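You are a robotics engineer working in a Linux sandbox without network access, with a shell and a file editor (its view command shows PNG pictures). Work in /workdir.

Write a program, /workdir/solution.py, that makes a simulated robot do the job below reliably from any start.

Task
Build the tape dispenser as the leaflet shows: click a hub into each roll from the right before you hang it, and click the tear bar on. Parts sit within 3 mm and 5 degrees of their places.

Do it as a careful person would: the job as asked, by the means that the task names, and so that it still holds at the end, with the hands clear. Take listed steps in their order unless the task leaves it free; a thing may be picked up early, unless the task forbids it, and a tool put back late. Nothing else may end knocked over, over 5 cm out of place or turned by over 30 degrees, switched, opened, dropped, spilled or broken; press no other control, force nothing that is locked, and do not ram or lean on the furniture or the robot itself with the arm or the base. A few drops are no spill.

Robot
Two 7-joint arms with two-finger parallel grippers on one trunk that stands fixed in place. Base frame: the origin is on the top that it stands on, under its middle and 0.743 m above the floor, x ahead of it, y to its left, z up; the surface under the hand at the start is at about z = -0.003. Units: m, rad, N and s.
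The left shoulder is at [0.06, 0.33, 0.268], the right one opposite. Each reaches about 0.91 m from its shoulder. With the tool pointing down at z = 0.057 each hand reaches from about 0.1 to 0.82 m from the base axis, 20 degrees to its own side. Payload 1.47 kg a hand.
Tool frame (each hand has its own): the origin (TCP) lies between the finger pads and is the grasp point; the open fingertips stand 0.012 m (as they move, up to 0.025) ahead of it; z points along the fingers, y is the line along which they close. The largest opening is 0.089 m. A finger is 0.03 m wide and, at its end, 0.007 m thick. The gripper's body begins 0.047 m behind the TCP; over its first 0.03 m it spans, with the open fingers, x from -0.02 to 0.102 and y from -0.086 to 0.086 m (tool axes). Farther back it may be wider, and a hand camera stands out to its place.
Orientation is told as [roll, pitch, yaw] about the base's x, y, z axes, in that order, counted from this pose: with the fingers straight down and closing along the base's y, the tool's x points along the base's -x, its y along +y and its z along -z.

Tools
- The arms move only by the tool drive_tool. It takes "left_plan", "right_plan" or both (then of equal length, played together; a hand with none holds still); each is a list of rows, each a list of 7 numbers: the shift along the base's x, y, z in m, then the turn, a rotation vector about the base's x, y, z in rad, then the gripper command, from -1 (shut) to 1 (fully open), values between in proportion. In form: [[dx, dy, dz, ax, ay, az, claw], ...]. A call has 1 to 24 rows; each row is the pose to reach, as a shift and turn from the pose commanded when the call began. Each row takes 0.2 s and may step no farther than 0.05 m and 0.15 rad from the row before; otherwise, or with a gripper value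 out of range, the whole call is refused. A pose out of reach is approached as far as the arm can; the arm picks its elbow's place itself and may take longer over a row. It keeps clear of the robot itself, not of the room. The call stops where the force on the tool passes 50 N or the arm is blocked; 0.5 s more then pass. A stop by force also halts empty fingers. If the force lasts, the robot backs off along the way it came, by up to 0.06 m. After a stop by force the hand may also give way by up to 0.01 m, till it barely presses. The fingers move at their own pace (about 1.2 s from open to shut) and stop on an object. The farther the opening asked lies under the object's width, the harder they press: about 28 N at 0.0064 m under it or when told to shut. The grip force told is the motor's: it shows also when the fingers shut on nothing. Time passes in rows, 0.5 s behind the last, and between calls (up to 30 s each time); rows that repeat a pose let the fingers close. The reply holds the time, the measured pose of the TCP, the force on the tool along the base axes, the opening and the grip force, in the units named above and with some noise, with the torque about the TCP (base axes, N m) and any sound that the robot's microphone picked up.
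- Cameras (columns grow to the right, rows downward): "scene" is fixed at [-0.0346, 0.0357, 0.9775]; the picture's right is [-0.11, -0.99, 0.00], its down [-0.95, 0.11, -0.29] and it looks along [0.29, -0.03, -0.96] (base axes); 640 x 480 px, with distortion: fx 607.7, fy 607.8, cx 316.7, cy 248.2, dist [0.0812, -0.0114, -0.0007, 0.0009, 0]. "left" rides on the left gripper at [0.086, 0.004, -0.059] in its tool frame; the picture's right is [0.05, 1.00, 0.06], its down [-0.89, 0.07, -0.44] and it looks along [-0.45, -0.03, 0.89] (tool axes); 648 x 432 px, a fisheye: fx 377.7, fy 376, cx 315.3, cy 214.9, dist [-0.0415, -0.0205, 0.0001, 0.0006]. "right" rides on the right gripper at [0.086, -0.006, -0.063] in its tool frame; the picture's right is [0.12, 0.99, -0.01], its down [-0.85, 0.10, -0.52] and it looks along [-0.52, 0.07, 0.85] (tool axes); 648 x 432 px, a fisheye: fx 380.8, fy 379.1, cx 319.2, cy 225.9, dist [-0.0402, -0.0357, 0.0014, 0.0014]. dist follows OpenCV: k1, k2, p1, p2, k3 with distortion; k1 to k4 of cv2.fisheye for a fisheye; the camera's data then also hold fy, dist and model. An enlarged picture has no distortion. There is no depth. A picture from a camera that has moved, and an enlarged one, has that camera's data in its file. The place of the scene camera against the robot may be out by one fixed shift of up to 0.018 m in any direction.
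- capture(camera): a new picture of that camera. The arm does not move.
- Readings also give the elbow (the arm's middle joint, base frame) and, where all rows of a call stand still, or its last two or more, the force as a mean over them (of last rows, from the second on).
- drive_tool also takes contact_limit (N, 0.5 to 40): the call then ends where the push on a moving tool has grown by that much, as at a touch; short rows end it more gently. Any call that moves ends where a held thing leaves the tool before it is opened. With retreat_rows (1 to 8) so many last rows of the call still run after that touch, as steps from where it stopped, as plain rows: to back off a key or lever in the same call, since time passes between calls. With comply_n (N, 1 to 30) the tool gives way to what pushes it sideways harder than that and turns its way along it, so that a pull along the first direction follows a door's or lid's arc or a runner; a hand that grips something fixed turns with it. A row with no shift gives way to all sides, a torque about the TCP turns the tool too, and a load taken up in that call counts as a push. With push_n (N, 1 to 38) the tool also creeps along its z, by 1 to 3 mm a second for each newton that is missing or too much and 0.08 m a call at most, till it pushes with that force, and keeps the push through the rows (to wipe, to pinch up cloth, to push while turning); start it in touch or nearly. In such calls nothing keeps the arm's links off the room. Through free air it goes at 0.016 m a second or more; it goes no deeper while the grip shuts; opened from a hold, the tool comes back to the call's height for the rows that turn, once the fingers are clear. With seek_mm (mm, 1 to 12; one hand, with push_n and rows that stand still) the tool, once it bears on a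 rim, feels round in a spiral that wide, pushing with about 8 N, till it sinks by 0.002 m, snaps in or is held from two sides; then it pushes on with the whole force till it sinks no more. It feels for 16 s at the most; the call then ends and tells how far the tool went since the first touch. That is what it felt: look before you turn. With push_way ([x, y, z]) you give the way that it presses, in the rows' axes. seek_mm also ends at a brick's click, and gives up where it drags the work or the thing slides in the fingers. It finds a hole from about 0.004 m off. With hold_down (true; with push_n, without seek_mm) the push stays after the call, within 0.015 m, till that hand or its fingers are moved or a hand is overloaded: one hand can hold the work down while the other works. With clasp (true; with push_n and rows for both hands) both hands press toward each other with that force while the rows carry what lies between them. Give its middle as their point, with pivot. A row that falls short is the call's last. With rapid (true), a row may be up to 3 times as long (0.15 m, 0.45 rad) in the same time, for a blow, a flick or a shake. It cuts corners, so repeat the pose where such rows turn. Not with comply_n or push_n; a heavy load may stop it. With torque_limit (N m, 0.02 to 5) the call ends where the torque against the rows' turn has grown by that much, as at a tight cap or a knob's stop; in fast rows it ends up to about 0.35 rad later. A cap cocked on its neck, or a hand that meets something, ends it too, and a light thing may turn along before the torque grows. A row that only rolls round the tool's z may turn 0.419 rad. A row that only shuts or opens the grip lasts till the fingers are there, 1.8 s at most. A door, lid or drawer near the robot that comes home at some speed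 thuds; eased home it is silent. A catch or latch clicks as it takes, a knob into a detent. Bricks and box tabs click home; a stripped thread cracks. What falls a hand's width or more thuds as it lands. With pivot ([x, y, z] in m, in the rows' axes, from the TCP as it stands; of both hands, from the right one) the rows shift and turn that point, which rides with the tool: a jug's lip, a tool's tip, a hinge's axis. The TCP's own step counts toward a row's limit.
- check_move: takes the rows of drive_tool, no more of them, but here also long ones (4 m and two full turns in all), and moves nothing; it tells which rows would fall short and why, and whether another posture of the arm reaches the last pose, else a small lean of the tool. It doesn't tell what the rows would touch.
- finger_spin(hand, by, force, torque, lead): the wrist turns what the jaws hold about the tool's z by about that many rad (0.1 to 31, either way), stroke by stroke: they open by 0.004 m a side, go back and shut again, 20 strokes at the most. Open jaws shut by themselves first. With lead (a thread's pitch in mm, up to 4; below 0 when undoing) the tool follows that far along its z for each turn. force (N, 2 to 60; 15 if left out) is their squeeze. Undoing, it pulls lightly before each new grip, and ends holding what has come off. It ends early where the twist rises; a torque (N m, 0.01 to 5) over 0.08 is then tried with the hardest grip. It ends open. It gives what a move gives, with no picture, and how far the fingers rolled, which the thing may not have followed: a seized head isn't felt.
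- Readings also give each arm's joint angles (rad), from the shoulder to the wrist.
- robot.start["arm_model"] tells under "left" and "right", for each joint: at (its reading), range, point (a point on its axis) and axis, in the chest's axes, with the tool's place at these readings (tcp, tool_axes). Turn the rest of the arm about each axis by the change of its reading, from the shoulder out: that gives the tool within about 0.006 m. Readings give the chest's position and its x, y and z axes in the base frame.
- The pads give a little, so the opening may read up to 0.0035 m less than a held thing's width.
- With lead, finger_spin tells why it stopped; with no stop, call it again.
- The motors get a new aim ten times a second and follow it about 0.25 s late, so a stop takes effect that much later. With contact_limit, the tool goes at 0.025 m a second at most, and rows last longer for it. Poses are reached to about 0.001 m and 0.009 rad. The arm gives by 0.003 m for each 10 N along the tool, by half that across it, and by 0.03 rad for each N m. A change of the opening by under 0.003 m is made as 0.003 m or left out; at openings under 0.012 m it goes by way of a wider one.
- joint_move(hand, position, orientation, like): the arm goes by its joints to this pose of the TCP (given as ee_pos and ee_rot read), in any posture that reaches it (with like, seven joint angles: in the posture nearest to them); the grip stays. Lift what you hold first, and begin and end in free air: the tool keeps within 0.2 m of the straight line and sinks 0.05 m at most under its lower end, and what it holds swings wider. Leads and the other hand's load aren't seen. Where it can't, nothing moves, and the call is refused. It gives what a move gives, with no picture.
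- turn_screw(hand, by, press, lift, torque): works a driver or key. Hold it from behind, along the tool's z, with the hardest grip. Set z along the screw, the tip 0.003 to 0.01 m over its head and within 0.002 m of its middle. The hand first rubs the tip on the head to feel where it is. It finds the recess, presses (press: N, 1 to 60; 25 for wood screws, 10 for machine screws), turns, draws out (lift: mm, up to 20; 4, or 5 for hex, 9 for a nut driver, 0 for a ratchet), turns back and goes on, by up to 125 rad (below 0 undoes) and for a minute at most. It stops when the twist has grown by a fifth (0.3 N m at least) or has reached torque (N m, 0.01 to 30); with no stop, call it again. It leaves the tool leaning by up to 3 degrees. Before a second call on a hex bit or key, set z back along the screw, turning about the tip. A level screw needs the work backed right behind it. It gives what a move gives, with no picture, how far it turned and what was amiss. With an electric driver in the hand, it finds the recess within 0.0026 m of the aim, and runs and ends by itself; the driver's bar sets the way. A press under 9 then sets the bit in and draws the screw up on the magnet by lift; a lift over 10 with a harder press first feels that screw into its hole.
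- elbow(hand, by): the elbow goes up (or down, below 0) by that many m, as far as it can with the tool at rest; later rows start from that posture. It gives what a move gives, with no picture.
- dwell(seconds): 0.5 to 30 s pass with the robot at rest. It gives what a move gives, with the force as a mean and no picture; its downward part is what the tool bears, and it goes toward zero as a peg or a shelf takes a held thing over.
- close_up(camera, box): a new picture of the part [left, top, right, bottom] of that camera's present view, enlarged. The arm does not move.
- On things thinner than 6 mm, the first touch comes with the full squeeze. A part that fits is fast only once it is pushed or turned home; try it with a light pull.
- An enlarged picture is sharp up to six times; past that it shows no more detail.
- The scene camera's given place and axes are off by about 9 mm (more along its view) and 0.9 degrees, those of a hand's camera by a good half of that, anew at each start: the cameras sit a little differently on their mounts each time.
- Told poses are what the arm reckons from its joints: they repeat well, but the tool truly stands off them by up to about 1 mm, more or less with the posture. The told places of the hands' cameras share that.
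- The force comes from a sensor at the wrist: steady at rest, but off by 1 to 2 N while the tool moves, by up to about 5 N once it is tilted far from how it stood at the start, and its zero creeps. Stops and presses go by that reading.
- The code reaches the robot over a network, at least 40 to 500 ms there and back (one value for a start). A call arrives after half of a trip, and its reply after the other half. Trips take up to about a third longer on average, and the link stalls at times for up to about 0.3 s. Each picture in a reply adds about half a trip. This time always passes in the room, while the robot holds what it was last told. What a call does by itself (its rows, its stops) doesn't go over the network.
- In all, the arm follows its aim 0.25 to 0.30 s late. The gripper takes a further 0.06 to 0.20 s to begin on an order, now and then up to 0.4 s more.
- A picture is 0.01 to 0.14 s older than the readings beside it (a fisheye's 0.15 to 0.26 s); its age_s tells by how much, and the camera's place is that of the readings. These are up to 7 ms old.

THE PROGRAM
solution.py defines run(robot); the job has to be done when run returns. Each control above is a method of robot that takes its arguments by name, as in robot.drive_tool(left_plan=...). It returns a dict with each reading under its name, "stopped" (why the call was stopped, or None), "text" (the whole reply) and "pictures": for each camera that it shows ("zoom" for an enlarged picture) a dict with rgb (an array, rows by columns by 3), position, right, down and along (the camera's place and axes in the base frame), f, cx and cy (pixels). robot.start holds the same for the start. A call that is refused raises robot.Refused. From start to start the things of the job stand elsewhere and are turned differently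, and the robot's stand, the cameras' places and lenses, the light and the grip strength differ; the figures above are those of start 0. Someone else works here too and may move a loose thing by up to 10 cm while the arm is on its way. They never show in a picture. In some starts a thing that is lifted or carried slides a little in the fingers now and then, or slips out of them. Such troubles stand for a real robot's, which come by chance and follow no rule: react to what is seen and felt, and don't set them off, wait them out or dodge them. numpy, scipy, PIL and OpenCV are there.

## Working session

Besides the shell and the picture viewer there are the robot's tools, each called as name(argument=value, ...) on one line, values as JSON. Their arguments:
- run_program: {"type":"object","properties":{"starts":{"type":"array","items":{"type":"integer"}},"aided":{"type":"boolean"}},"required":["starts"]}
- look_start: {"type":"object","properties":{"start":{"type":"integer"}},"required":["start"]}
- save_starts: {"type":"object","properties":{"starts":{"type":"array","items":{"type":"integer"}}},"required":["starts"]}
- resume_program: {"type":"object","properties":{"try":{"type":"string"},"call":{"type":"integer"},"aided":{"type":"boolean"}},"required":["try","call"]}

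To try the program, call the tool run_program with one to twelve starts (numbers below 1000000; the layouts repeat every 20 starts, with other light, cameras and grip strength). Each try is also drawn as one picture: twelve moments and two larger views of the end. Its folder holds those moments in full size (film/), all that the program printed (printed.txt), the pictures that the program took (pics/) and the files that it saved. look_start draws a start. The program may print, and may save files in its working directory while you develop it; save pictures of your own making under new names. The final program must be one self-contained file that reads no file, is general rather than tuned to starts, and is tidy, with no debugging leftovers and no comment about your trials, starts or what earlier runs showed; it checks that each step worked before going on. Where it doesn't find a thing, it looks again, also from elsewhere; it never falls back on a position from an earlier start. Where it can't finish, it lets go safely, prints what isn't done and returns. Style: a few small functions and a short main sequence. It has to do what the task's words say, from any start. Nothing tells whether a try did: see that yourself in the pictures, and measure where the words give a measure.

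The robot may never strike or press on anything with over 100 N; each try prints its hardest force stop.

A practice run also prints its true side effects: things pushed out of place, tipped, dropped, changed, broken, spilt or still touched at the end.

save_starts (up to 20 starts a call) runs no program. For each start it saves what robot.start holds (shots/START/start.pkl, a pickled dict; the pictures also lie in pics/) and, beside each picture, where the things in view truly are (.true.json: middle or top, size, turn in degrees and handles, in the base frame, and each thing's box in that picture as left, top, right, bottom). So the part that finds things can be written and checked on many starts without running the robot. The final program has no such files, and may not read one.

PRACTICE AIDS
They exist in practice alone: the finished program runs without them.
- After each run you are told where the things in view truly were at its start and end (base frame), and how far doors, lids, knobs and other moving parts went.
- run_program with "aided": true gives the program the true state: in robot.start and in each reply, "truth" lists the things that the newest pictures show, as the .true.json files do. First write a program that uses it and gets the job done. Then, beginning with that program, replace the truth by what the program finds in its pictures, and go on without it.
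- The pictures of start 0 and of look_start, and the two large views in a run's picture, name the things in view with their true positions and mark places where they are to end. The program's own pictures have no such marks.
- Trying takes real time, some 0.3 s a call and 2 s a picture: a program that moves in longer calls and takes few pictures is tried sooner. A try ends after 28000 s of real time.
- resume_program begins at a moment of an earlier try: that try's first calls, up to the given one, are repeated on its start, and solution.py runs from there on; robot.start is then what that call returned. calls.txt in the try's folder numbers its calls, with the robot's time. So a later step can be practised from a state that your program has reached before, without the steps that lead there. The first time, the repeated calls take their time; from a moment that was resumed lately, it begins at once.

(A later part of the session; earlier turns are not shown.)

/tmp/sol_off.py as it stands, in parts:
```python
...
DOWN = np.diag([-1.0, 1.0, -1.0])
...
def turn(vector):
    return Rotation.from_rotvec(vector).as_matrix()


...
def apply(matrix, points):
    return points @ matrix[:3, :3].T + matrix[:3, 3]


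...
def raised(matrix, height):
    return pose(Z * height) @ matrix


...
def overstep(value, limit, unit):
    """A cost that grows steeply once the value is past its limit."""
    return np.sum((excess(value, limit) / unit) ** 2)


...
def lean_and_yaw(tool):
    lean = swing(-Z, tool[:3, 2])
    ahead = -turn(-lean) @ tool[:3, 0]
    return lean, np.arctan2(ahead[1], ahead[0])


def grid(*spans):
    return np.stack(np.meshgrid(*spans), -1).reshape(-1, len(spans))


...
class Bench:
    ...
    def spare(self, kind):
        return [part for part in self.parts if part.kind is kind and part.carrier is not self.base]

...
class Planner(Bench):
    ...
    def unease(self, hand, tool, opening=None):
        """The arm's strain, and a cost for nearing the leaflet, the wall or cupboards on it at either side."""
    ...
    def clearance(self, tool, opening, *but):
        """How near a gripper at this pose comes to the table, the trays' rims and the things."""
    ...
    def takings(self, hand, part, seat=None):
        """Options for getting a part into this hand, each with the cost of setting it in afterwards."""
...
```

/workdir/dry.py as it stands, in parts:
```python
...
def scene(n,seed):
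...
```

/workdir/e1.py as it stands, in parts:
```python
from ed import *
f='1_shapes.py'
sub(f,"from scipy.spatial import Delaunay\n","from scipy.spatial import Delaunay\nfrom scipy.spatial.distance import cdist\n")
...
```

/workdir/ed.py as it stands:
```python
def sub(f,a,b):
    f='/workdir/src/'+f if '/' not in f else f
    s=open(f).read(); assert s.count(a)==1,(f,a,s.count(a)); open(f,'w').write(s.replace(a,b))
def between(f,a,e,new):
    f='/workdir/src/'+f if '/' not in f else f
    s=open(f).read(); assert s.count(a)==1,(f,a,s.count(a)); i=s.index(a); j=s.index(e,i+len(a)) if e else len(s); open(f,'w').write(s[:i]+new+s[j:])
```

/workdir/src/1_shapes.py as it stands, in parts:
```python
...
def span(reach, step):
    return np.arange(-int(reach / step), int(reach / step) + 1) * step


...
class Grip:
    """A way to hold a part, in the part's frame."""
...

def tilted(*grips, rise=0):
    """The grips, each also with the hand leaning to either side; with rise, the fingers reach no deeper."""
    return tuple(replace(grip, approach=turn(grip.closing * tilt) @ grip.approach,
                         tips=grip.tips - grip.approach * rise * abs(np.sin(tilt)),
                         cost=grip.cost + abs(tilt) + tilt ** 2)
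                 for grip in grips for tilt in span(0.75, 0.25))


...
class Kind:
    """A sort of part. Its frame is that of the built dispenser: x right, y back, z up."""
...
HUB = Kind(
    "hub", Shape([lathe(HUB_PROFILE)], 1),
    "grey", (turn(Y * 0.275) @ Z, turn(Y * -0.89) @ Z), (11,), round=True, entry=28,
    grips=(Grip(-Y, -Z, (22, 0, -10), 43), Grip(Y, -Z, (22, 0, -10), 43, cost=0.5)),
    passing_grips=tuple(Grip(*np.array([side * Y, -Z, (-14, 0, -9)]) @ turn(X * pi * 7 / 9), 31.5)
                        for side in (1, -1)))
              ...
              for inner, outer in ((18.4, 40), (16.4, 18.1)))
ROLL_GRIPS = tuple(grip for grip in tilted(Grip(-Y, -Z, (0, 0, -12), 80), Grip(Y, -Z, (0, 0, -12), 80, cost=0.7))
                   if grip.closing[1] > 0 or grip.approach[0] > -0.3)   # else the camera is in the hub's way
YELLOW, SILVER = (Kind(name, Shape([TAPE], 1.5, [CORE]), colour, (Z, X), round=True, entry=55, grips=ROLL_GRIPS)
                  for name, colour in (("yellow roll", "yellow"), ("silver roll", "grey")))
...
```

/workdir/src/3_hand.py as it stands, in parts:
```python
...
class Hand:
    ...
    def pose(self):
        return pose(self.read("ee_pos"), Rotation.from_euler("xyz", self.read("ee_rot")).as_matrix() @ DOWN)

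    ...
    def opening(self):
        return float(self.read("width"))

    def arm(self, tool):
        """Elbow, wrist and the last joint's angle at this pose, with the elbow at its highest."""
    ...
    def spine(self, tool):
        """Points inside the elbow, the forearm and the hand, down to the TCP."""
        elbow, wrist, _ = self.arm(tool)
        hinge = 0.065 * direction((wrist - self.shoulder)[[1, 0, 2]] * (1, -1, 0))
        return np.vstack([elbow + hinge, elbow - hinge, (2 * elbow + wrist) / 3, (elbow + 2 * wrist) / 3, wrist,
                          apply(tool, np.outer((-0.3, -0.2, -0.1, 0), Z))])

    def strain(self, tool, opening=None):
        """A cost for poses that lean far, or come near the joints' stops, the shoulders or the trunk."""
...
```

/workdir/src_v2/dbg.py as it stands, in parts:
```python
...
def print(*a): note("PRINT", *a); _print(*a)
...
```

```bash
cd /workdir; python - <<'E'
from ed import *
sub('1_shapes.py','''def tilted(*grips, rise=0):
    """The grips, each also with the hand leaning to either side; with rise, the fingers reach no deeper."""''','''def tilted(*grips, least=-0.75, most=0.75, rise=0):
    """The grips, each also with the hand leaning away from its camera's side, or toward it (below 0).
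    With rise, the leaning fingers reach no deeper than upright ones."""''')
sub('1_shapes.py',"for tilt in span(0.75, 0.25))","for tilt in np.arange(least, most + 0.1, 0.25))")
sub('1_shapes.py',"grips=(Grip(-Y, -Z, (22, 0, -10), 43), Grip(Y, -Z, (22, 0, -10), 43, cost=0.5)),","grips=tilted(Grip(-Y, -Z, (22, 0, -10), 43), least=-0.5, most=0)\n    + tilted(Grip(Y, -Z, (22, 0, -10), 43, cost=0.5), least=0, most=0.5),")
between('1_shapes.py','ROLL_GRIPS = ','YELLOW, SILVER = (Kind(','''ROLL_GRIPS = tilted(Grip(-Y, -Z, (0, 0, -12), 80), least=-0.25) + tilted(Grip(Y, -Z, (0, 0, -12), 80, cost=0.7))
''')
E
python -c "
from off import *
print([g.approach for g in HUB.grips]); print([g.approach[0].round(2) for g in YELLOW.grips])"; python dry.py "[0,1,2,3,4,5]" "[9]"
```

```text
[array([-0.479,  0.   , -0.878]), array([-0.247,  0.   , -0.969]), array([ 0.,  0., -1.]), array([ 0.,  0., -1.]), array([-0.247,  0.   , -0.969]), array([-0.479,  0.   , -0.878])]
[np.float64(-0.25), np.float64(0.0), np.float64(0.25), np.float64(0.48), np.float64(0.68), np.float64(0.68), np.float64(0.48), np.float64(0.25), np.float64(0.0), np.float64(-0.25), np.float64(-0.48), np.float64(-0.68)]
9/0 rows 1716 22s  yellow roll=6.6  yellow roll=15.5  silver roll=9.0
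   9/0 arms 0.039 ('hub of the silver roll', 'l', 'pick', 178)
9/1 rows 1731 23s tear bar=7.9 tear bar=5.5  silver roll=6.9  yellow roll=5.8  yellow roll=7.8
   9/1 arms 0.074 ('hub of the yellow roll', 'l', 'pick', 179)
9/2 rows 1906 20s  silver roll=8.9  yellow roll=6.9  yellow roll=8.8
   9/2 arms 0.031 ('hub of the silver roll', 'l', 'pick', 133)
9/3 rows 1652 26s  silver roll=9.3  yellow roll=6.3  yellow roll=9.6 yellow roll=5.7
   9/3 arms 0.139 ('hub of the silver roll', 'l', 'pick', 115)
9/4 rows 1751 23s tear bar=5.3  silver roll=8.0  yellow roll=6.5  yellow roll=5.1
   9/4 arms 0.076 ('hub of the silver roll', 'l', 'pick', 124)
9/5 rows 1855 22s  yellow roll=7.5  yellow roll=11.5  yellow roll=9.9  yellow roll=12.9  silver roll=6.5
   9/5 arms 0.039 ('hub of the yellow roll', 'l', 'hand_over/meet', 135)
```

```bash
cd /workdir; cat > t1.py <<'E'
from dry import *
b=scene(9,0); h=b.right
for p in b.spare(HUB):
    O=[o for o in b.takings(h,p) if o[1] is h]
    for g in HUB.grips:
        c,_,T,_,g=min([o for o in O if o[4] is g],key=lambda o:o[0]); op=g.opening(p.scale)
        print(p.pose[:2,3],g.approach[0].round(2),round(c,1),'strain',round(h.strain(T,op),1),'un',round(b.unease(h,T,op),1),round(b.unease(h,raised(T,.12),op),1),'q7 %.1f'%h.arm(T)[2],'clear %.1f'%(1000*b.clearance(T,op,p)),lean_and_yaw(T)[0][:2],apply(inv(b.room),h.spine(raised(T,.12)))[:2,1])
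E
python t1.py | sed 's/np.float64//g'
```

```text
[ 0.175 -0.22 ] -0.48 19.2 strain 0.1 un 0.1 6.6 q7 -0.1 clear -5.0 [-0.429  0.258] [-0.531 -0.513]
[ 0.175 -0.22 ] -0.25 31.3 strain 0.3 un 0.3 3.6 q7 -1.0 clear -11.5 [0.119 0.725] [-0.522 -0.437]
[ 0.175 -0.22 ] 0.0 39.3 strain 0.2 un 0.2 21.8 q7 -1.2 clear -6.8 [0.36  0.598] [-0.56  -0.459]
[ 0.175 -0.22 ] 0.0 39.2 strain 0.2 un 0.2 21.8 q7 2.0 clear -6.5 [0.36  0.598] [-0.56  -0.459]
[ 0.175 -0.22 ] -0.25 21.3 strain 0.2 un 0.2 18.6 q7 2.3 clear 0.8 [0.04  0.574] [-0.554 -0.479]
[ 0.175 -0.22 ] -0.48 8.0 strain 0.3 un 0.3 1.5 q7 2.6 clear -1.3 [-0.272  0.536] [-0.513 -0.465]
[ 0.079 -0.16 ] -0.48 21.1 strain 8.5 un 8.5 4.5 q7 0.2 clear -5.0 [-0.429  0.258] [-0.498 -0.527]
[ 0.079 -0.16 ] -0.25 55.2 strain 4.5 un 4.8 38.4 q7 0.2 clear -7.2 [-0.214  0.129] [-0.574 -0.61 ]
[ 0.079 -0.16 ] 0.0 48.6 strain 8.2 un 26.1 40.3 q7 -0.7 clear -2.6 [0.27  0.449] [-0.686 -0.647]
[ 0.079 -0.16 ] 0.0 48.4 strain 41.0 un 41.0 46.4 q7 -2.1 clear 5.6 [-0.27  -0.449] [-0.478 -0.575]
[ 0.079 -0.16 ] -0.25 40.0 strain 18.8 un 18.8 38.6 q7 -2.6 clear 8.0 [-0.303 -0.017] [-0.537 -0.593]
[ 0.079 -0.16 ] -0.48 19.8 strain 2.8 un 2.8 6.4 q7 2.8 clear -4.6 [-0.272  0.536] [-0.517 -0.514]
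```

```bash
cd /workdir; cat > t1.py <<'E'
from dry import *
b=scene(9,0); h=b.right; L=b.left
b.parts.remove(b.spare(SILVER)[0])
for p in b.spare(HUB):
  c,_,W,_,g=min([o for o in b.takings(L,p) if o[1] is L],key=lambda o:o[0]); print(c,W[:3,3],lean_and_yaw(W))
  swept=np.vstack([L.spine(W),L.spine(raised(W,.06)),L.spine(raised(W,.12))])
  res=[]
  for x,y,z,lx,ly in grid(np.arange(.18,.42,.04),np.arange(-.42,-.1,.04),(.17,.22,.3,.4),span(.7,.33),span(.7,.33)):
    T=pose((x,y,z),turn((lx,ly,0))@turn(Z*2.5)@DOWN); d=cdist(h.spine(T),swept).min(); u=b.unease(h,T)
    res.append((u+overstep(.25,d,.04),u,d,x,y,z,lx,ly,*h.arm(T)[0],*h.arm(T)[1]))
  print(np.array(sorted(res)[:5]).round(2))
E
python t1.py | sed 's/np.float64//g'
```

```text
1.3087024874068591 [ 0.189 -0.197  0.036] (array([-0.214,  0.129,  0.   ]), (-2.111848394913139))
[[ 0.28  0.11  0.23  0.18 -0.38  0.4   0.33  0.33 -0.07 -0.24  0.52  0.2  -0.43  0.65]
 [ 0.34  0.34  0.27  0.18 -0.42  0.4   0.    0.   -0.12 -0.2   0.46  0.12 -0.37  0.65]
 [ 0.34  0.34  0.25  0.18 -0.42  0.3   0.    0.   -0.14 -0.18  0.42  0.12 -0.37  0.55]
 [ 0.53  0.34  0.23  0.18 -0.42  0.22  0.    0.   -0.16 -0.17  0.39  0.12 -0.37  0.47]
 [ 0.81  0.38  0.22  0.18 -0.42  0.17  0.    0.   -0.16 -0.17  0.38  0.12 -0.37  0.42]]
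1.7589236988897397 [ 0.09  -0.142  0.037] (array([ 0., -0.,  0.]), (-2.111848394913139))
[[ 1.92  0.11  0.2   0.3  -0.18  0.4  -0.33  0.33  0.05 -0.34  0.57  0.32 -0.14  0.65]
 [ 2.13  0.99  0.21  0.3  -0.14  0.4   0.    0.33  0.03 -0.35  0.56  0.32 -0.18  0.65]
 [ 2.19  0.91  0.2   0.3  -0.22  0.4  -0.33  0.33  0.03 -0.35  0.56  0.32 -0.17  0.65]
 [ 2.46  0.35  0.19  0.3  -0.14  0.4  -0.33  0.    0.03 -0.37  0.56  0.25 -0.11  0.65]
 [ 2.49  0.34  0.19  0.26 -0.26  0.4  -0.33  0.66  0.04 -0.34  0.56  0.36 -0.2   0.63]]
```

```bash
cd /workdir && ls && wc -l src/*.py && cat src/5_planning.py
```

```text
build.sh
cal.pkl
collect.py
core.py
dat.py
dry.py
e1.py
ed.py
lib0.py
m1.py
m2.py
m3.py
m4.py
m5.py
m6.py
meas.py
mont.py
off.py
pics
runs
shapes0.py
shots
solution.py
src
src_v1
src_v2
start0
t1.py
t2.py
t3.py
t4.py
t5.py
t6.py
t7.py
v
  342 src/1_shapes.py
  277 src/2_vision.py
  144 src/3_hand.py
  151 src/4_bench.py
  192 src/5_planning.py
  165 src/6_handling.py
  172 src/7_job.py
   50 src/dbg.py
   42 src/t_hub.py
    7 src/t_look.py
   28 src/t_reach.py
   17 src/t_run.py
   13 src/t_survey.py
 1600 total
# ---------------------------------------------------------------- planning moves

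GAZE = turn(Y * -0.4) @ Z   # in the tool frame: where a camera sees best, past its fingers


def cheapest(options):
    return min((option[0] for option in options), default=np.inf)


class Planner(Bench):
    """Chooses poses that suit the arms, and ways to them that keep clear of everything."""

    def __init__(self, robot):
        super().__init__(robot)
        self.tried = []   # poses chosen in the present step
        self.vacated = []  # places that parts were taken from
        self.parks = {}

    def unease(self, hand, tool, opening=None):
        """The arm's strain, and a cost for nearing the leaflet, the wall or cupboards on it at either side."""
        x, y, z = apply(inv(self.room), np.vstack([hand.shoulder, hand.spine(tool)])).T
        before = excess(-0.23, np.maximum(x, x[0]))   # an arm that stands beside one cannot reach round it
        cupboards = norm([before, excess(0.59, abs(y)), excess(0.35, z)], axis=0)[1:].min()
        leaflet = LEAFLET.shape.distance(apply(inv(self.leaflet.pose) @ tool, gripper(89).points[::5]))
        return (hand.strain(tool, opening) + overstep(0.09 + 0.02 * hand.bumps, cupboards, 0.012)
                + overstep(abs(y).max(), 0.55, 0.1) + overstep(x.max(), 0.02, 0.02)
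                + overstep(x[-1], -0.12, 0.04) + overstep(0.02, leaflet, 0.005))

    def clearance(self, tool, opening, *but):
        """How near a gripper at this pose comes to the table, the trays' rims and the things."""
        body = gripper(round(opening / MM)).points
        points = apply(tool, body)
        floor = self.table + np.where(body[:, 2] > -0.03, 0, 0.037)
        return min((points[:, 2] - floor).min(),
                   *(thing.kind.shape.distance(apply(inv(thing.sized()), points)) - 0.012 * (thing is self.leaflet)
                     for thing in self.known(*but)))

    def cost(self, hand, tool, opening, *but):
        """How awkward it is to work at this pose, and to come down to it."""
        if tool[2, 2] > -0.6 or abs(hand.arm(tool)[2]) > 2.95:
            return np.inf
        clearance = self.clearance(tool, opening, *but) / MM
        return (max(self.unease(hand, each, opening) for each in (tool, raised(tool, 0.12)))
                + 0.5 * abs(tool[2, 1]) + 0.1 * excess(4, clearance) + 2 * excess(0.5, clearance))

    def aloft(self, hand, tool):
        """The pose over this one at which the hand and its load clear all that is on the table."""
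        load = [apply(part.sized(part.local), part.kind.shape.corners) for part in self.carried_by(hand)]
        corners = np.vstack([gripper(round(hand.opening / MM)).corners, *load])
        return raised(tool, excess(self.table + 0.135, apply(tool, corners)[:, 2].min()))

    def way(self, hand, goal):
        """Up, across and down to the goal. The way across bends where a straight one would be awkward."""
        up = self.aloft(hand, hand.aim)
        straight = hand.route([up, self.aloft(hand, goal)], 0.035, 0.12)[len(hand.route([up], 0.035, 0.12)) - 1:]
        shares = np.sin(np.linspace(0, pi, len(straight)))

        def bent(bend):
            return [pose(bend * share) @ tool for share, tool in zip(shares, straight)]

        def cost(bend):
            return 8 * norm(bend) + np.mean([self.unease(hand, tool) for tool in bent(bend)[::2]])

        bends = span(min(0.12, 0.012 * len(straight), cost(0 * X) / 8), 0.04)
        return [self.aloft(hand, tool) for tool in bent(min(grid(bends, bends, [0]), key=cost))] + [goal]

    def choose(self, options):
        """The best of the options (cost, hand, pose, ...), counting the way there and earlier tries."""
        least, best = 25, None
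        for cost, hand, tool, *rest in sorted(options, key=lambda option: option[0])[:60]:
            cost += 0.25 * sum(norm(tool - earlier) < 0.04 for earlier in self.tried) ** 2
            if cost < least - 0.1:
                first, *later = (self.unease(hand, each) for each in self.way(hand, tool))
                cost += excess(max(later), max(first, later[-1], 1))
                if cost < least:
                    least, best = cost, (hand, tool, *rest)
        if best is None:
            raise Setback("no hand gets there")
        note("chose", least, best[0].name, best[1][:3, 3], *lean_and_yaw(best[1]))
        self.tried.append(best[1])
        return best

    def vantage(self, hand, target, penalty=lambda tool: 0, height=0.3):
        """An easy pose, at this height over the table, from which the hand sees the target."""
        def facing(x, y, yaw):
            upright = pose((x, hand.side * y, self.table + height), turn(Z * yaw) @ DOWN)
            lean = swing(upright[:3, :3] @ GAZE, target - (upright @ hand.mount)[:3, 3])
            return pose(upright[:3, 3], turn(0.8 * lean) @ upright[:3, :3])

        def cost(tool):
            seen = apply(inv(tool), target) - hand.mount[:3, 3]
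            return (self.unease(hand, tool) + 2 * norm(seen) + 0.1 * norm(tool - hand.aim)
                    + 3 * excess(norm(swing(seen, GAZE)), 0.2) + penalty(tool))

        places = grid(span(0.16, 0.05) + 0.34, span(0.36, 0.07) + 0.22, np.arange(8) * pi / 4)
        return self.choose([(cost(tool), hand, tool) for tool in (facing(*place) for place in places)])[1]

    def park(self, hand, work, always=False):
        """Takes a hand to its own side, looking at the base, if it is in the way of the other's work."""
        swept = np.vstack([hand.mate.spine(tool) for tool in hand.mate.route(work, 0.1, 0.6)])

        def intrusion(tool, margin=0.25):
            aside = hand.side * (inv(self.room) @ tool)[1, 3]
            return 15 * excess(margin, cdist(hand.spine(tool), swept).min(1)).sum() + 10 * excess(margin - 0.07, aside)

        if intrusion(hand.aim, 0.22) or always and norm(hand.aim - self.parks.get(hand, 0)) > 0.05:
            self.parks[hand] = self.vantage(hand, self.base.pose[:3, 3] + 0.04 * Z, intrusion, 0.22)
            hand.sweep(self.way(hand, self.parks[hand]))

    def travel(self, hand, goal, then=(), watched=False):
        way = self.way(hand, goal)
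        self.park(hand.mate, [*way, *then], watched)
        hand.sweep(way)

    def seatings(self, hand, part, hold, opening, seat):
        """Options for setting a part into a seat, with the tool at the pose hold in the part's frame."""
        if seat is None:
            return [(0,)]
        return [(self.cost(hand, alike @ hold, opening, part), hand, alike @ hold, alike) for alike in part.alikes(seat)]

    def takings(self, hand, part, seat=None):
        """Options for getting a part into this hand, each with the cost of setting it in afterwards."""
        if part.carrier is not None:
            return [(0,)] * ((part.carrier is hand) != (part.grip in part.kind.passing_grips))
        options, alikes = [], part.alikes()
        for grip in part.kind.grips + part.kind.passing_grips:
            hold, opening = grip.tool(part.scale), grip.opening(part.scale)
            tools = [alike @ hold for alike in alikes if (alike @ hold)[2, 2] < -0.6]
            if not tools:
                continue
            if grip in part.kind.grips:
                picker, cost = hand, cheapest(self.seatings(hand, part, hold, opening, seat))
            else:
                picker, cost = hand.mate, 2 + cheapest(self.passings(hand, part, hold, grip.width * self.unit, seat))
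            cost += grip.cost + 6 * len(self.carried_by(picker))
            cost += 4 * excess(-picker.side * (inv(self.room) @ part.pose)[1, 3], 0.05)
            options += [(cost + self.cost(picker, tool, opening, part) + 2.5 * abs(tool[2, 1]), picker, tool, part, grip)
                        for tool in tools]
        return options

    def passings(self, hand, part, hold, width, seat):
        """Options (cost, grip) for this hand to take over a part from the other's hold."""
        options = []
        for grip in part.kind.grips:
            own, opening = grip.tool(part.scale), grip.opening(part.scale)
            gap = gripper(round(width / MM) + 4).distance(apply(inv(hold) @ own, gripper(round(opening / MM)).points))
            options.append((grip.cost + 0.5 * excess(8, gap / MM)
                            + cheapest(self.seatings(hand, part, own, opening, seat)), grip))
        return options

    def free_spot(self, part):
        """The tool's pose for setting a held part down clear of all things and of their holders."""
        hand, things = part.carrier, self.known(part, self.leaflet)
        taken = np.array([thing.pose[:2, 3] for thing in things] + self.vacated)
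        radii = np.array([thing.kind.shape.radius for thing in things] + [0.04] * len(self.vacated))
        tools = [pose((x, hand.side * y, self.table + 0.03), turn(Z * yaw) @ DOWN)
                 for x, y, yaw in grid(span(0.18, 0.03) + 0.33, span(0.3, 0.03) + 0.15, (1.2, 2.8, 4.4))]
        return min(tools, key=lambda tool: self.cost(hand, tool, WIDE_OPEN, part)
                   + overstep(radii + part.kind.shape.radius, norm(taken - tool[:2, 3], axis=1), 0.02))

    def meet(self, part, other, penalty=lambda place: 0):
        """Holds a part out over the table's middle, with the other tool at this pose in its frame."""
        hand, own = part.carrier, inv(part.local)
        down, leftward = direction(own[:3, 2] + other[:3, 2]), direction(other[:3, 2] - own[:3, 2]) * hand.side
        level = np.array([np.cross(down, leftward), leftward, -down])

        def cost(place):
            held = self.carried_by(hand) + self.carried_by(hand.mate)
            return penalty(place) + sum(
                max(self.unease(each, tool), self.unease(each, tool @ BACK))
                + 100 * excess(0.008, self.clearance(tool, WIDE_OPEN, *held))
                for each, tool in ((hand, place @ own), (hand.mate, place @ other)))

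        places = [pose((x, self.base.pose[1, 3] + y, self.table + 0.21), turn(Z * yaw) @ turn(Y * pitch) @ level)
                  for x, y, pitch, yaw in grid((0.36, 0.3, 0.42), (0, -0.06, 0.06), span(0.85, 0.4), (0, 0.3, -0.3))]
        *_, place = self.choose([(cost(place), hand, place @ own @ BACK, place) for place in places])
        self.travel(hand, place @ own @ BACK)
        hand.mate.sweep(self.way(hand.mate, place @ other @ BACK))
        hand.go(place @ own)
        hand.mate.go(place @ other, step=0.02)

    def withdraw(self):
        """Takes the hands away from each other and up from the table."""
        close = norm((self.left.aim - self.right.aim)[:3, 3]) < 0.16
        for hand in self.hands:
            if close or hand.aim[2, 3] < 0.12 and not self.carried_by(hand):
                hand.move(hand.aim @ BACK, step=0.02)
        for hand in self.hands:
            if norm(self.aloft(hand, hand.aim) - hand.aim) > 0.005:
                hand.move(self.aloft(hand, hand.aim))
```

```bash
cd /workdir && cat src/6_handling.py
```

```text
# ---------------------------------------------------------------- handling

class Worker(Planner):
    """Keeps track of the parts, takes them up and sets them down."""

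    def survey(self):
        """Calibrates the cameras, finds the things on the table and reads the leaflet."""
        views, shift = [], -0.015 * (len(self.tried) % 4) * X
        self.tried.append(pose(shift))
        for hand in sorted(self.hands, key=lambda hand: hand.side * hand.pose[1, 3]):
            hand.sweep([raised(hand.aim, excess(0.3, hand.aim[2, 3]))])
            for x, y, pitch in ((0.36, 0.04, 0.05), (0.31, 0.12, 0.4), (0.36, 0.26, 0.4)):
                hand.sweep([pose(shift + (x, hand.side * y, 0.3), turn(Y * pitch) @ turn(Z * hand.side * y) @ DOWN)])
                views.append(hand.photo())
            calibrate(hand, views[-3:])
        self.find_leaflet(views)
        self.measure_kit(views, self.find_base(views, np.arange(0, 2 * pi, 0.07), (0.96, 1.04), 0.03))
        for hand in self.hands:
            self.travel(hand, self.vantage(hand, apply(self.room, np.array([-0.26, 0.27 * hand.side, 0]))))
            views.append(hand.photo())
        for kind in dict.fromkeys(part.kind for part in self.parts):
            self.find(kind, views, (0.31, 0), (0.29, 0.56))
        return self.read_leaflet(views)

    def look_round(self, place):
        """Pictures of a place on the table from two sides."""
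        hand, views = self.left if (inv(self.room) @ pose(place))[1, 3] > 0 else self.right, []
        if self.carried_by(hand):
            hand = hand.mate
        for _ in range(2):
            before = (hand.aim @ hand.mount)[:3, 3]
            self.travel(hand, self.vantage(hand, place, lambda tool: 20 * excess(0.12, norm((tool @ hand.mount)[:3, 3] - before))))
            views.append(hand.photo())
        return views

    def seek(self, kind):
        """The parts of a kind that are not built in. Looks for missing ones, ever farther afield."""
        places = [part.last_place * (1, 1, 0) for part in self.spare(kind) if part.pose is None and part.last_place is not None]
        places += list(apply(self.room, grid((-0.26, -0.42, -0.12), (0.27, -0.27, 0), [0])))
        for place in places:
            if all(part.pose is not None for part in self.spare(kind)):
                break
            views = self.look_round(place)
            for part in self.known(self.base, self.leaflet):
                if part.carrier is None and norm(part.pose[:2, 3] - place[:2]) < 0.15 and not self.confirm(part, views):
                    part.lose()
            for floor, each in product((3, BASE_HEIGHT), dict.fromkeys([kind] + [part.kind for part in self.parts])):
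                self.find(each, views, place, (0.22, 0.22), floor)
        parts = [part for part in self.spare(kind) if part.pose is not None]
        if not parts:
            raise Setback(f"no {kind.name} is to be found")
        return ([part for part in parts if part.carrier is not None]
                or [part for part in parts if norm((part.pose - self.base.pose)[:2, 3]) < 0.1] or parts)

    def check_hold(self, part, views):
        """Sees how a part sits in the fingers now, for it may have slid or dropped out."""
        tool, views = part.carrier.pose, sorted(views, key=lambda view: view.hand is part.carrier)
        turns = [(tool @ pose(axes=turn(Y * angle)) @ part.sized(part.local))[:3, :3] for angle in span(0.5, 0.04)]
        spots = apply(tool, part.local[:3, 3] + grid(span(0.022, 0.002), [0], span(0.022, 0.002)))
        slid = [rigid(trial) for _, trial in search(views, part.kind, turns, spots, 0.002, 3)]
        same, other = (self.best_fit(part, [self.guess(part, trial) for trial in trials], views)
                       for trials in ([part.pose], slid + [raised(part.pose, -0.006)]))
        score, place = other if other[0] > same[0] + 0.05 else same
        note("hold", part.name, same[0], other[0], (inv(tool) @ place - part.local)[:3, 3] * 1000, rotvec(rigid(inv(tool) @ place)[:3, :3] @ part.local[:3, :3].T), (inv(tool) @ place)[:3, 3] * 1000)
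        if score < 0.7 * FOUND:
            part.grip = None
            raise Setback(f"the {part.name} is not in the hand as it should be")
        part.update(place)

    def sight(self, part, views):
        """Brings the pose of a part up to date, or finds that it has been moved."""
        if part.carrier in self.hands:
            self.check_hold(part, views)
        elif not self.confirm(part, views):
            if part is self.base:
                self.withdraw()
                yaws = np.arctan2(part.pose[1, 0], part.pose[0, 0]) + span(0.8, 0.07)
                part.update(self.find_base(self.look_round(part.pose[:3, 3]), yaws, [part.scale]))
            else:
                part.lose()
            raise Setback(f"the {part.name} is not where it was")

    def grasp(self, hand, part, grip):
        """Brings the open fingers down round a part, from just clear of it, and closes them."""
        hold = grip.tool(part.scale)
        hand.settle(part.pose @ part.standoff(grip, 0.004))
        hand.move(part.pose @ hold, step=0.004, contact_limit=6)
        if norm((hand.pose - part.pose @ hold)[:3, 3]) > 0.004:
            hand.move(part.pose @ part.standoff(grip, 0.012), step=0.01)
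            raise Setback(f"something is in the way of the {part.name}")
        hand.jaws(0)
        if abs(hand.opening + MM - grip.width * self.unit) > 0.004:
            hand.jaws(max(grip.opening(part.scale), hand.opening + 0.006))
            raise Setback(f"the {part.name} is not between the fingers")
        local = inv(hand.pose) @ part.pose
        squared = turn(swing(local[:3, :3] @ grip.closing, Y)) @ local[:3, :3]
        part.put(hand.pose @ pose(local[:3, 3] * (1, 0, 1), squared), hand)
        part.grip = grip

    def pick(self, options):
        """Takes up a part in the best of these ways, looking at it twice on the way down."""
        hand, tool, part, grip = self.choose(options)
        part.put(tool @ inv(grip.tool(part.scale)))
        for other in self.carried_by(hand):
            self.put_back(other)
        hand.jaws(grip.opening(part.scale))
        above = self.aloft(hand, part.pose @ part.standoff(grip, 0.012))
        self.travel(hand, min((above @ pose(Y * shift) for shift in (0.06, -0.06)),
                              key=lambda aside: self.unease(hand, aside)), then=[tool])
        views = [hand.portrait(part)]
        self.sight(part, views)
        hand.go(above, part.pose @ part.standoff(grip, 0.012))
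        self.sight(part, views + [hand.portrait(part)])
        self.grasp(hand, part, grip)
        part.source = hand.pose
        self.vacated.append(part.pose[:2, 3])
        hand.go(raised(hand.aim, 0.025), step=0.01)
        return part

    def hand_over(self, part, seat):
        giver, taker = part.carrier, part.carrier.mate
        _, grip = min(self.passings(taker, part, inv(part.local), giver.opening, seat), key=lambda option: option[0])
        taker.jaws(grip.opening(part.scale))
        self.meet(part, part.standoff(grip, 0.025))
        views = [giver.portrait(part), taker.portrait(part)]
        self.sight(part, views)
        self.compare([part], views)
        self.grasp(taker, part, grip)
        part.source = None
        giver.jaws(giver.opening + 0.008)
        self.withdraw()

    def take(self, kind, hands, seat=None):
        """Gets a part of this kind into one of these hands, in a grip that is fit for setting it in."""
        parts = self.seek(kind)
        part = parts[0]
        if part.carrier is None:
            part = self.pick([option for each in product(hands, parts) for option in self.takings(*each, seat)])
        if part.grip in kind.passing_grips:
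            self.hand_over(part, seat)
        return part

    def put_back(self, part):
        """Sets a part down gently, if possible where it was taken from."""
        hand, low = part.carrier, self.free_spot(part) if part.source is None else part.source
        self.travel(hand, raised(low, 0.05))
        hand.move(raised(low, -0.02), step=0.003, contact_limit=5)
        hand.jaws(hand.opening + 0.01)
        part.lose()
        self.withdraw()

    def recover(self):
        """After a setback: notes what has been dropped, and sets down what is held amiss."""
        for hand in self.hands:
            for part in self.carried_by(hand):
                hand.jaws(0)
                if hand.opening < 0.003:
                    part.lose()
                    hand.jaws(WIDE_OPEN)
        self.withdraw()
        for part in self.parts:
            if part.carrier in self.hands and part.grip is None:
                self.put_back(part)
```

```bash
cd /workdir && cat src/7_job.py
```

```text
# ---------------------------------------------------------------- building

class Builder(Worker):
    """Joins the parts."""

    def seat(self, place):
        return pose(np.array(place) * self.unit)

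    def look_at(self, hand, target, part):
        """Pictures of a part and what it goes into, from both cameras; this hand's comes last."""
        middle = (2 * target.pose + part.pose)[:3, 3] / 3
        return [each.photo(middle, target.kind.shape.radius + 0.04) for each in (hand.mate, hand)]

    def insert(self, part, target, seat, outward):
        """Lines a held part up with its seat on the target, and slides it in by feel."""
        hand, hover = part.carrier, part.kind.entry * self.unit + 0.005

        def tool(out):
            return target.pose @ pose(outward * out) @ seat @ inv(part.local)

        def short():
            return (inv(target.pose) @ part.pose - seat)[:3, 3] @ outward

        for _ in range(4):
            views = self.look_at(hand, target, part)
            self.sight(part, views)
            self.sight(target, views)
            self.compare([target, part], views)
            off = inv(hand.pose) @ tool(hover + 0.01)
            note("off", off[:3, 3] * 1000, rotvec(off[:3, :3]))
            if norm(off[:3, 3]) < 0.003 and norm(rotvec(off[:3, :3])) < 0.05:
                break
            hand.go(tool(max(short(), hover + 0.01)), step=0.02)
            hand.go(tool(hover + 0.01), step=0.005, contact_limit=8)
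        hand.snapped = False
        hand.settle(tool(hover))
        hand.move(tool(-0.002), step=0.002, contact_limit=8)
        note("SHORT", part.name, (inv(target.pose) @ part.pose - seat)[:3, 3] * 1000)
        if short() > 0.0065:
            hand.drive([hand.aim] * 2, push_n=10, seek_mm=3, push_way=(target.pose[:3, :3] @ -outward).tolist())
            hand.aim = hand.pose
            note("SOUGHT", part.name, (inv(target.pose) @ part.pose - seat)[:3, 3] * 1000)
        if short() > 0.0065:
            hand.move(tool(hover + 0.01), step=0.005)
            raise Setback(f"the {part.name} does not go into its place")

    def press(self, hand, out):
        """Presses against the direction out, harder and harder, till it clicks; then eases off."""
        zero = hand.read("ft_force")

        def push():
            return (hand.read("ft_force") - zero) @ out

        for _ in range(30):
            step = pose(-out * min(3, (44 - push()) / 3.5) * MM)
            if hand.snapped or push() > 40 or not hand.drive([step @ hand.aim] * 2):
                break
        note("CLICK", hand.snapped, push())
        for _ in range(6):
            if push() > 2.5:
                hand.move(hand.pose, step=0.005)
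        return hand.snapped

    def press_on_face(self, hand, part, outward, face, straddle):
        """Lets go of a part and presses it home with the fingers, set this far apart, on its face."""
        out = part.pose[:3, :3] @ outward
        tips = apply(inv(part.local), grid((-0.015, 0.015), [0], [fingertip(straddle)]))
        hand.jaws(hand.opening + 0.011)
        hand.go(pose(out * (face * self.unit + 0.006 - (tips @ outward).min())) @ hand.pose, step=0.005)
        hand.jaws(straddle)
        return self.press(hand, out)

    def inspect(self, hand, part):
        """Checks that a part that was let go of sits in its seat on the base."""
        views, seat = self.look_at(hand, self.base, part), part.local
        self.confirm(self.base, views)
        seated = agreement(self.compare([self.base], views)[part])
        elsewhere = agreement(self.compare([self.base, part], views)[part])
        off = inv(seat) @ part.local
        askew = norm(swing(X, off[:3, 0]) if part.kind.round else rotvec(off[:3, :3]))
        amiss = norm(off[:3, 3]) > 3 * MM or askew > np.radians(5)
        note("INSPECT", part.name, seated, elsewhere, off[:3, 3] * 1000, np.degrees(askew))
        if seated < 0.75 * FOUND or amiss and elsewhere > seated + 0.1:
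            part.put(part.pose)
            raise Setback(f"the {part.name} does not sit in its place")
        part.local = seat

    def set_in(self, kind, place):
        """Takes a part of this kind to its place on the base."""
        part = self.take(kind, self.hands, self.base.pose @ self.seat(place))
        hand = part.carrier
        _, tool, seat = self.choose(
            self.seatings(hand, part, inv(part.local), hand.opening + 0.01, self.base.pose @ self.seat(place)))
        seat = inv(self.base.pose) @ seat
        self.travel(hand, self.aloft(hand, tool), then=[tool], watched=True)
        self.insert(part, self.base, seat, Z)
        fast = kind is not BAR or self.press(hand, Z) or self.press_on_face(hand, part, Z, BAR_TOP, 0.007)
        hand.jaws(part.grip.width * self.unit + 0.01)
        part.put(self.base.pose @ seat, self.base if fast else None)
        if not fast:
            raise Setback(f"the {part.name} has not clicked")
        hand.move(hand.aim @ BACK, step=0.02)
        hand.jaws(WIDE_OPEN)
        self.inspect(hand, part)

    def click_hub_into(self, kind, place):
        """Holds a roll in the hand that will hang it at this place, and presses a hub in with the other."""
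        (roll,), hubs, seat = self.seek(kind), self.seek(HUB), self.base.pose @ self.seat(place)
        if roll.carrier is None and roll.pose[:3, 0] @ self.room[:3, 1] < 0:
            roll.put(roll.pose @ HALF_TURN)
        holder = min(self.hands, key=lambda hand: cheapest(self.takings(hand, roll, seat))
                     + min(cheapest(self.takings(hand.mate, hub)) for hub in hubs))
        hub, hand = self.take(HUB, [holder.mate]), holder.mate
        self.take(kind, [holder], seat)
        facing = pose(axes=turn(X * 2.6 * hand.side * np.sign(roll.local[0, 0])))
        start = self.seat((HUB_HOME + 9, 0, 0)) @ facing
        self.meet(hub, inv(pose(X * 0.05) @ start) @ inv(roll.local), lambda place: 10 * excess(0.3, place[2, 0]))
        self.insert(hub, roll, start, X)
        if not self.press_on_face(hand, hub, X, HUB_FLANGE, 0.016):
            hand.jaws(0)
            hub.put(roll.pose @ self.seat((HUB_HOME, 0, 0)) @ facing, hand)
            hand.move(pose(roll.pose[:3, 0] * 0.05) @ hand.aim, step=0.005)
            roll.local = roll.local @ HALF_TURN
            raise Setback("the hub does not click in from this side")
        self.parts.remove(hub)
        roll.kind = WITH_HUB[kind]
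        hand.jaws(0.03)
        self.withdraw()
        hand.jaws(WIDE_OPEN)

    def attempt(self, step, *arguments):
        """Does a step, and after a setback goes on from whatever state things are in."""
        self.tried = []
        for count in range(TRIES):
            try:
                if count and self.room is not None:
                    self.recover()
                return step(*arguments)
            except (Setback, self.left.robot.Refused) as setback:
                print(f"Setback: {setback}.")
        raise Setback("too many setbacks")

    def finish(self):
        """Sets down whatever is still held, and takes the hands clear."""
        for part in self.parts:
            part.grip = None
        self.recover()
        for hand in self.hands:
            self.park(hand, [hand.mate.aim], always=True)


def run(robot):
    builder = Builder(robot)
    steps = [("the survey and all after it",)]
    try:
        rolls = builder.attempt(builder.survey)
        steps = [(f"side plate {k + 1}", builder.set_in, PLATE, (x, SLOT_Y, 27.5)) for k, x in enumerate(SLOTS)]
        steps += [("guide roller", builder.set_in, ROLLER, (0, FORK_Y, 22.2)),
                  ("tear bar", builder.set_in, BAR, (0, PIN_Y, 14.5))]
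        for roll, x in zip(rolls, (-45.8, 40.8)):
            steps += [(f"hub of the {roll.name}", builder.click_hub_into, roll, (x, SLOT_Y, 51)),
                      (roll.name, builder.set_in, WITH_HUB[roll], (x, SLOT_Y, 51))]
        while steps:
            note("STEP", steps[0][0])
            builder.attempt(*steps[0][1:])
            steps.pop(0)
        print("The tape dispenser is built.")
    except Setback:
        print("Not done:", ", ".join(step[0] for step in steps))
    if builder.room is not None:
        with suppress(Setback):
            builder.attempt(builder.finish)
```

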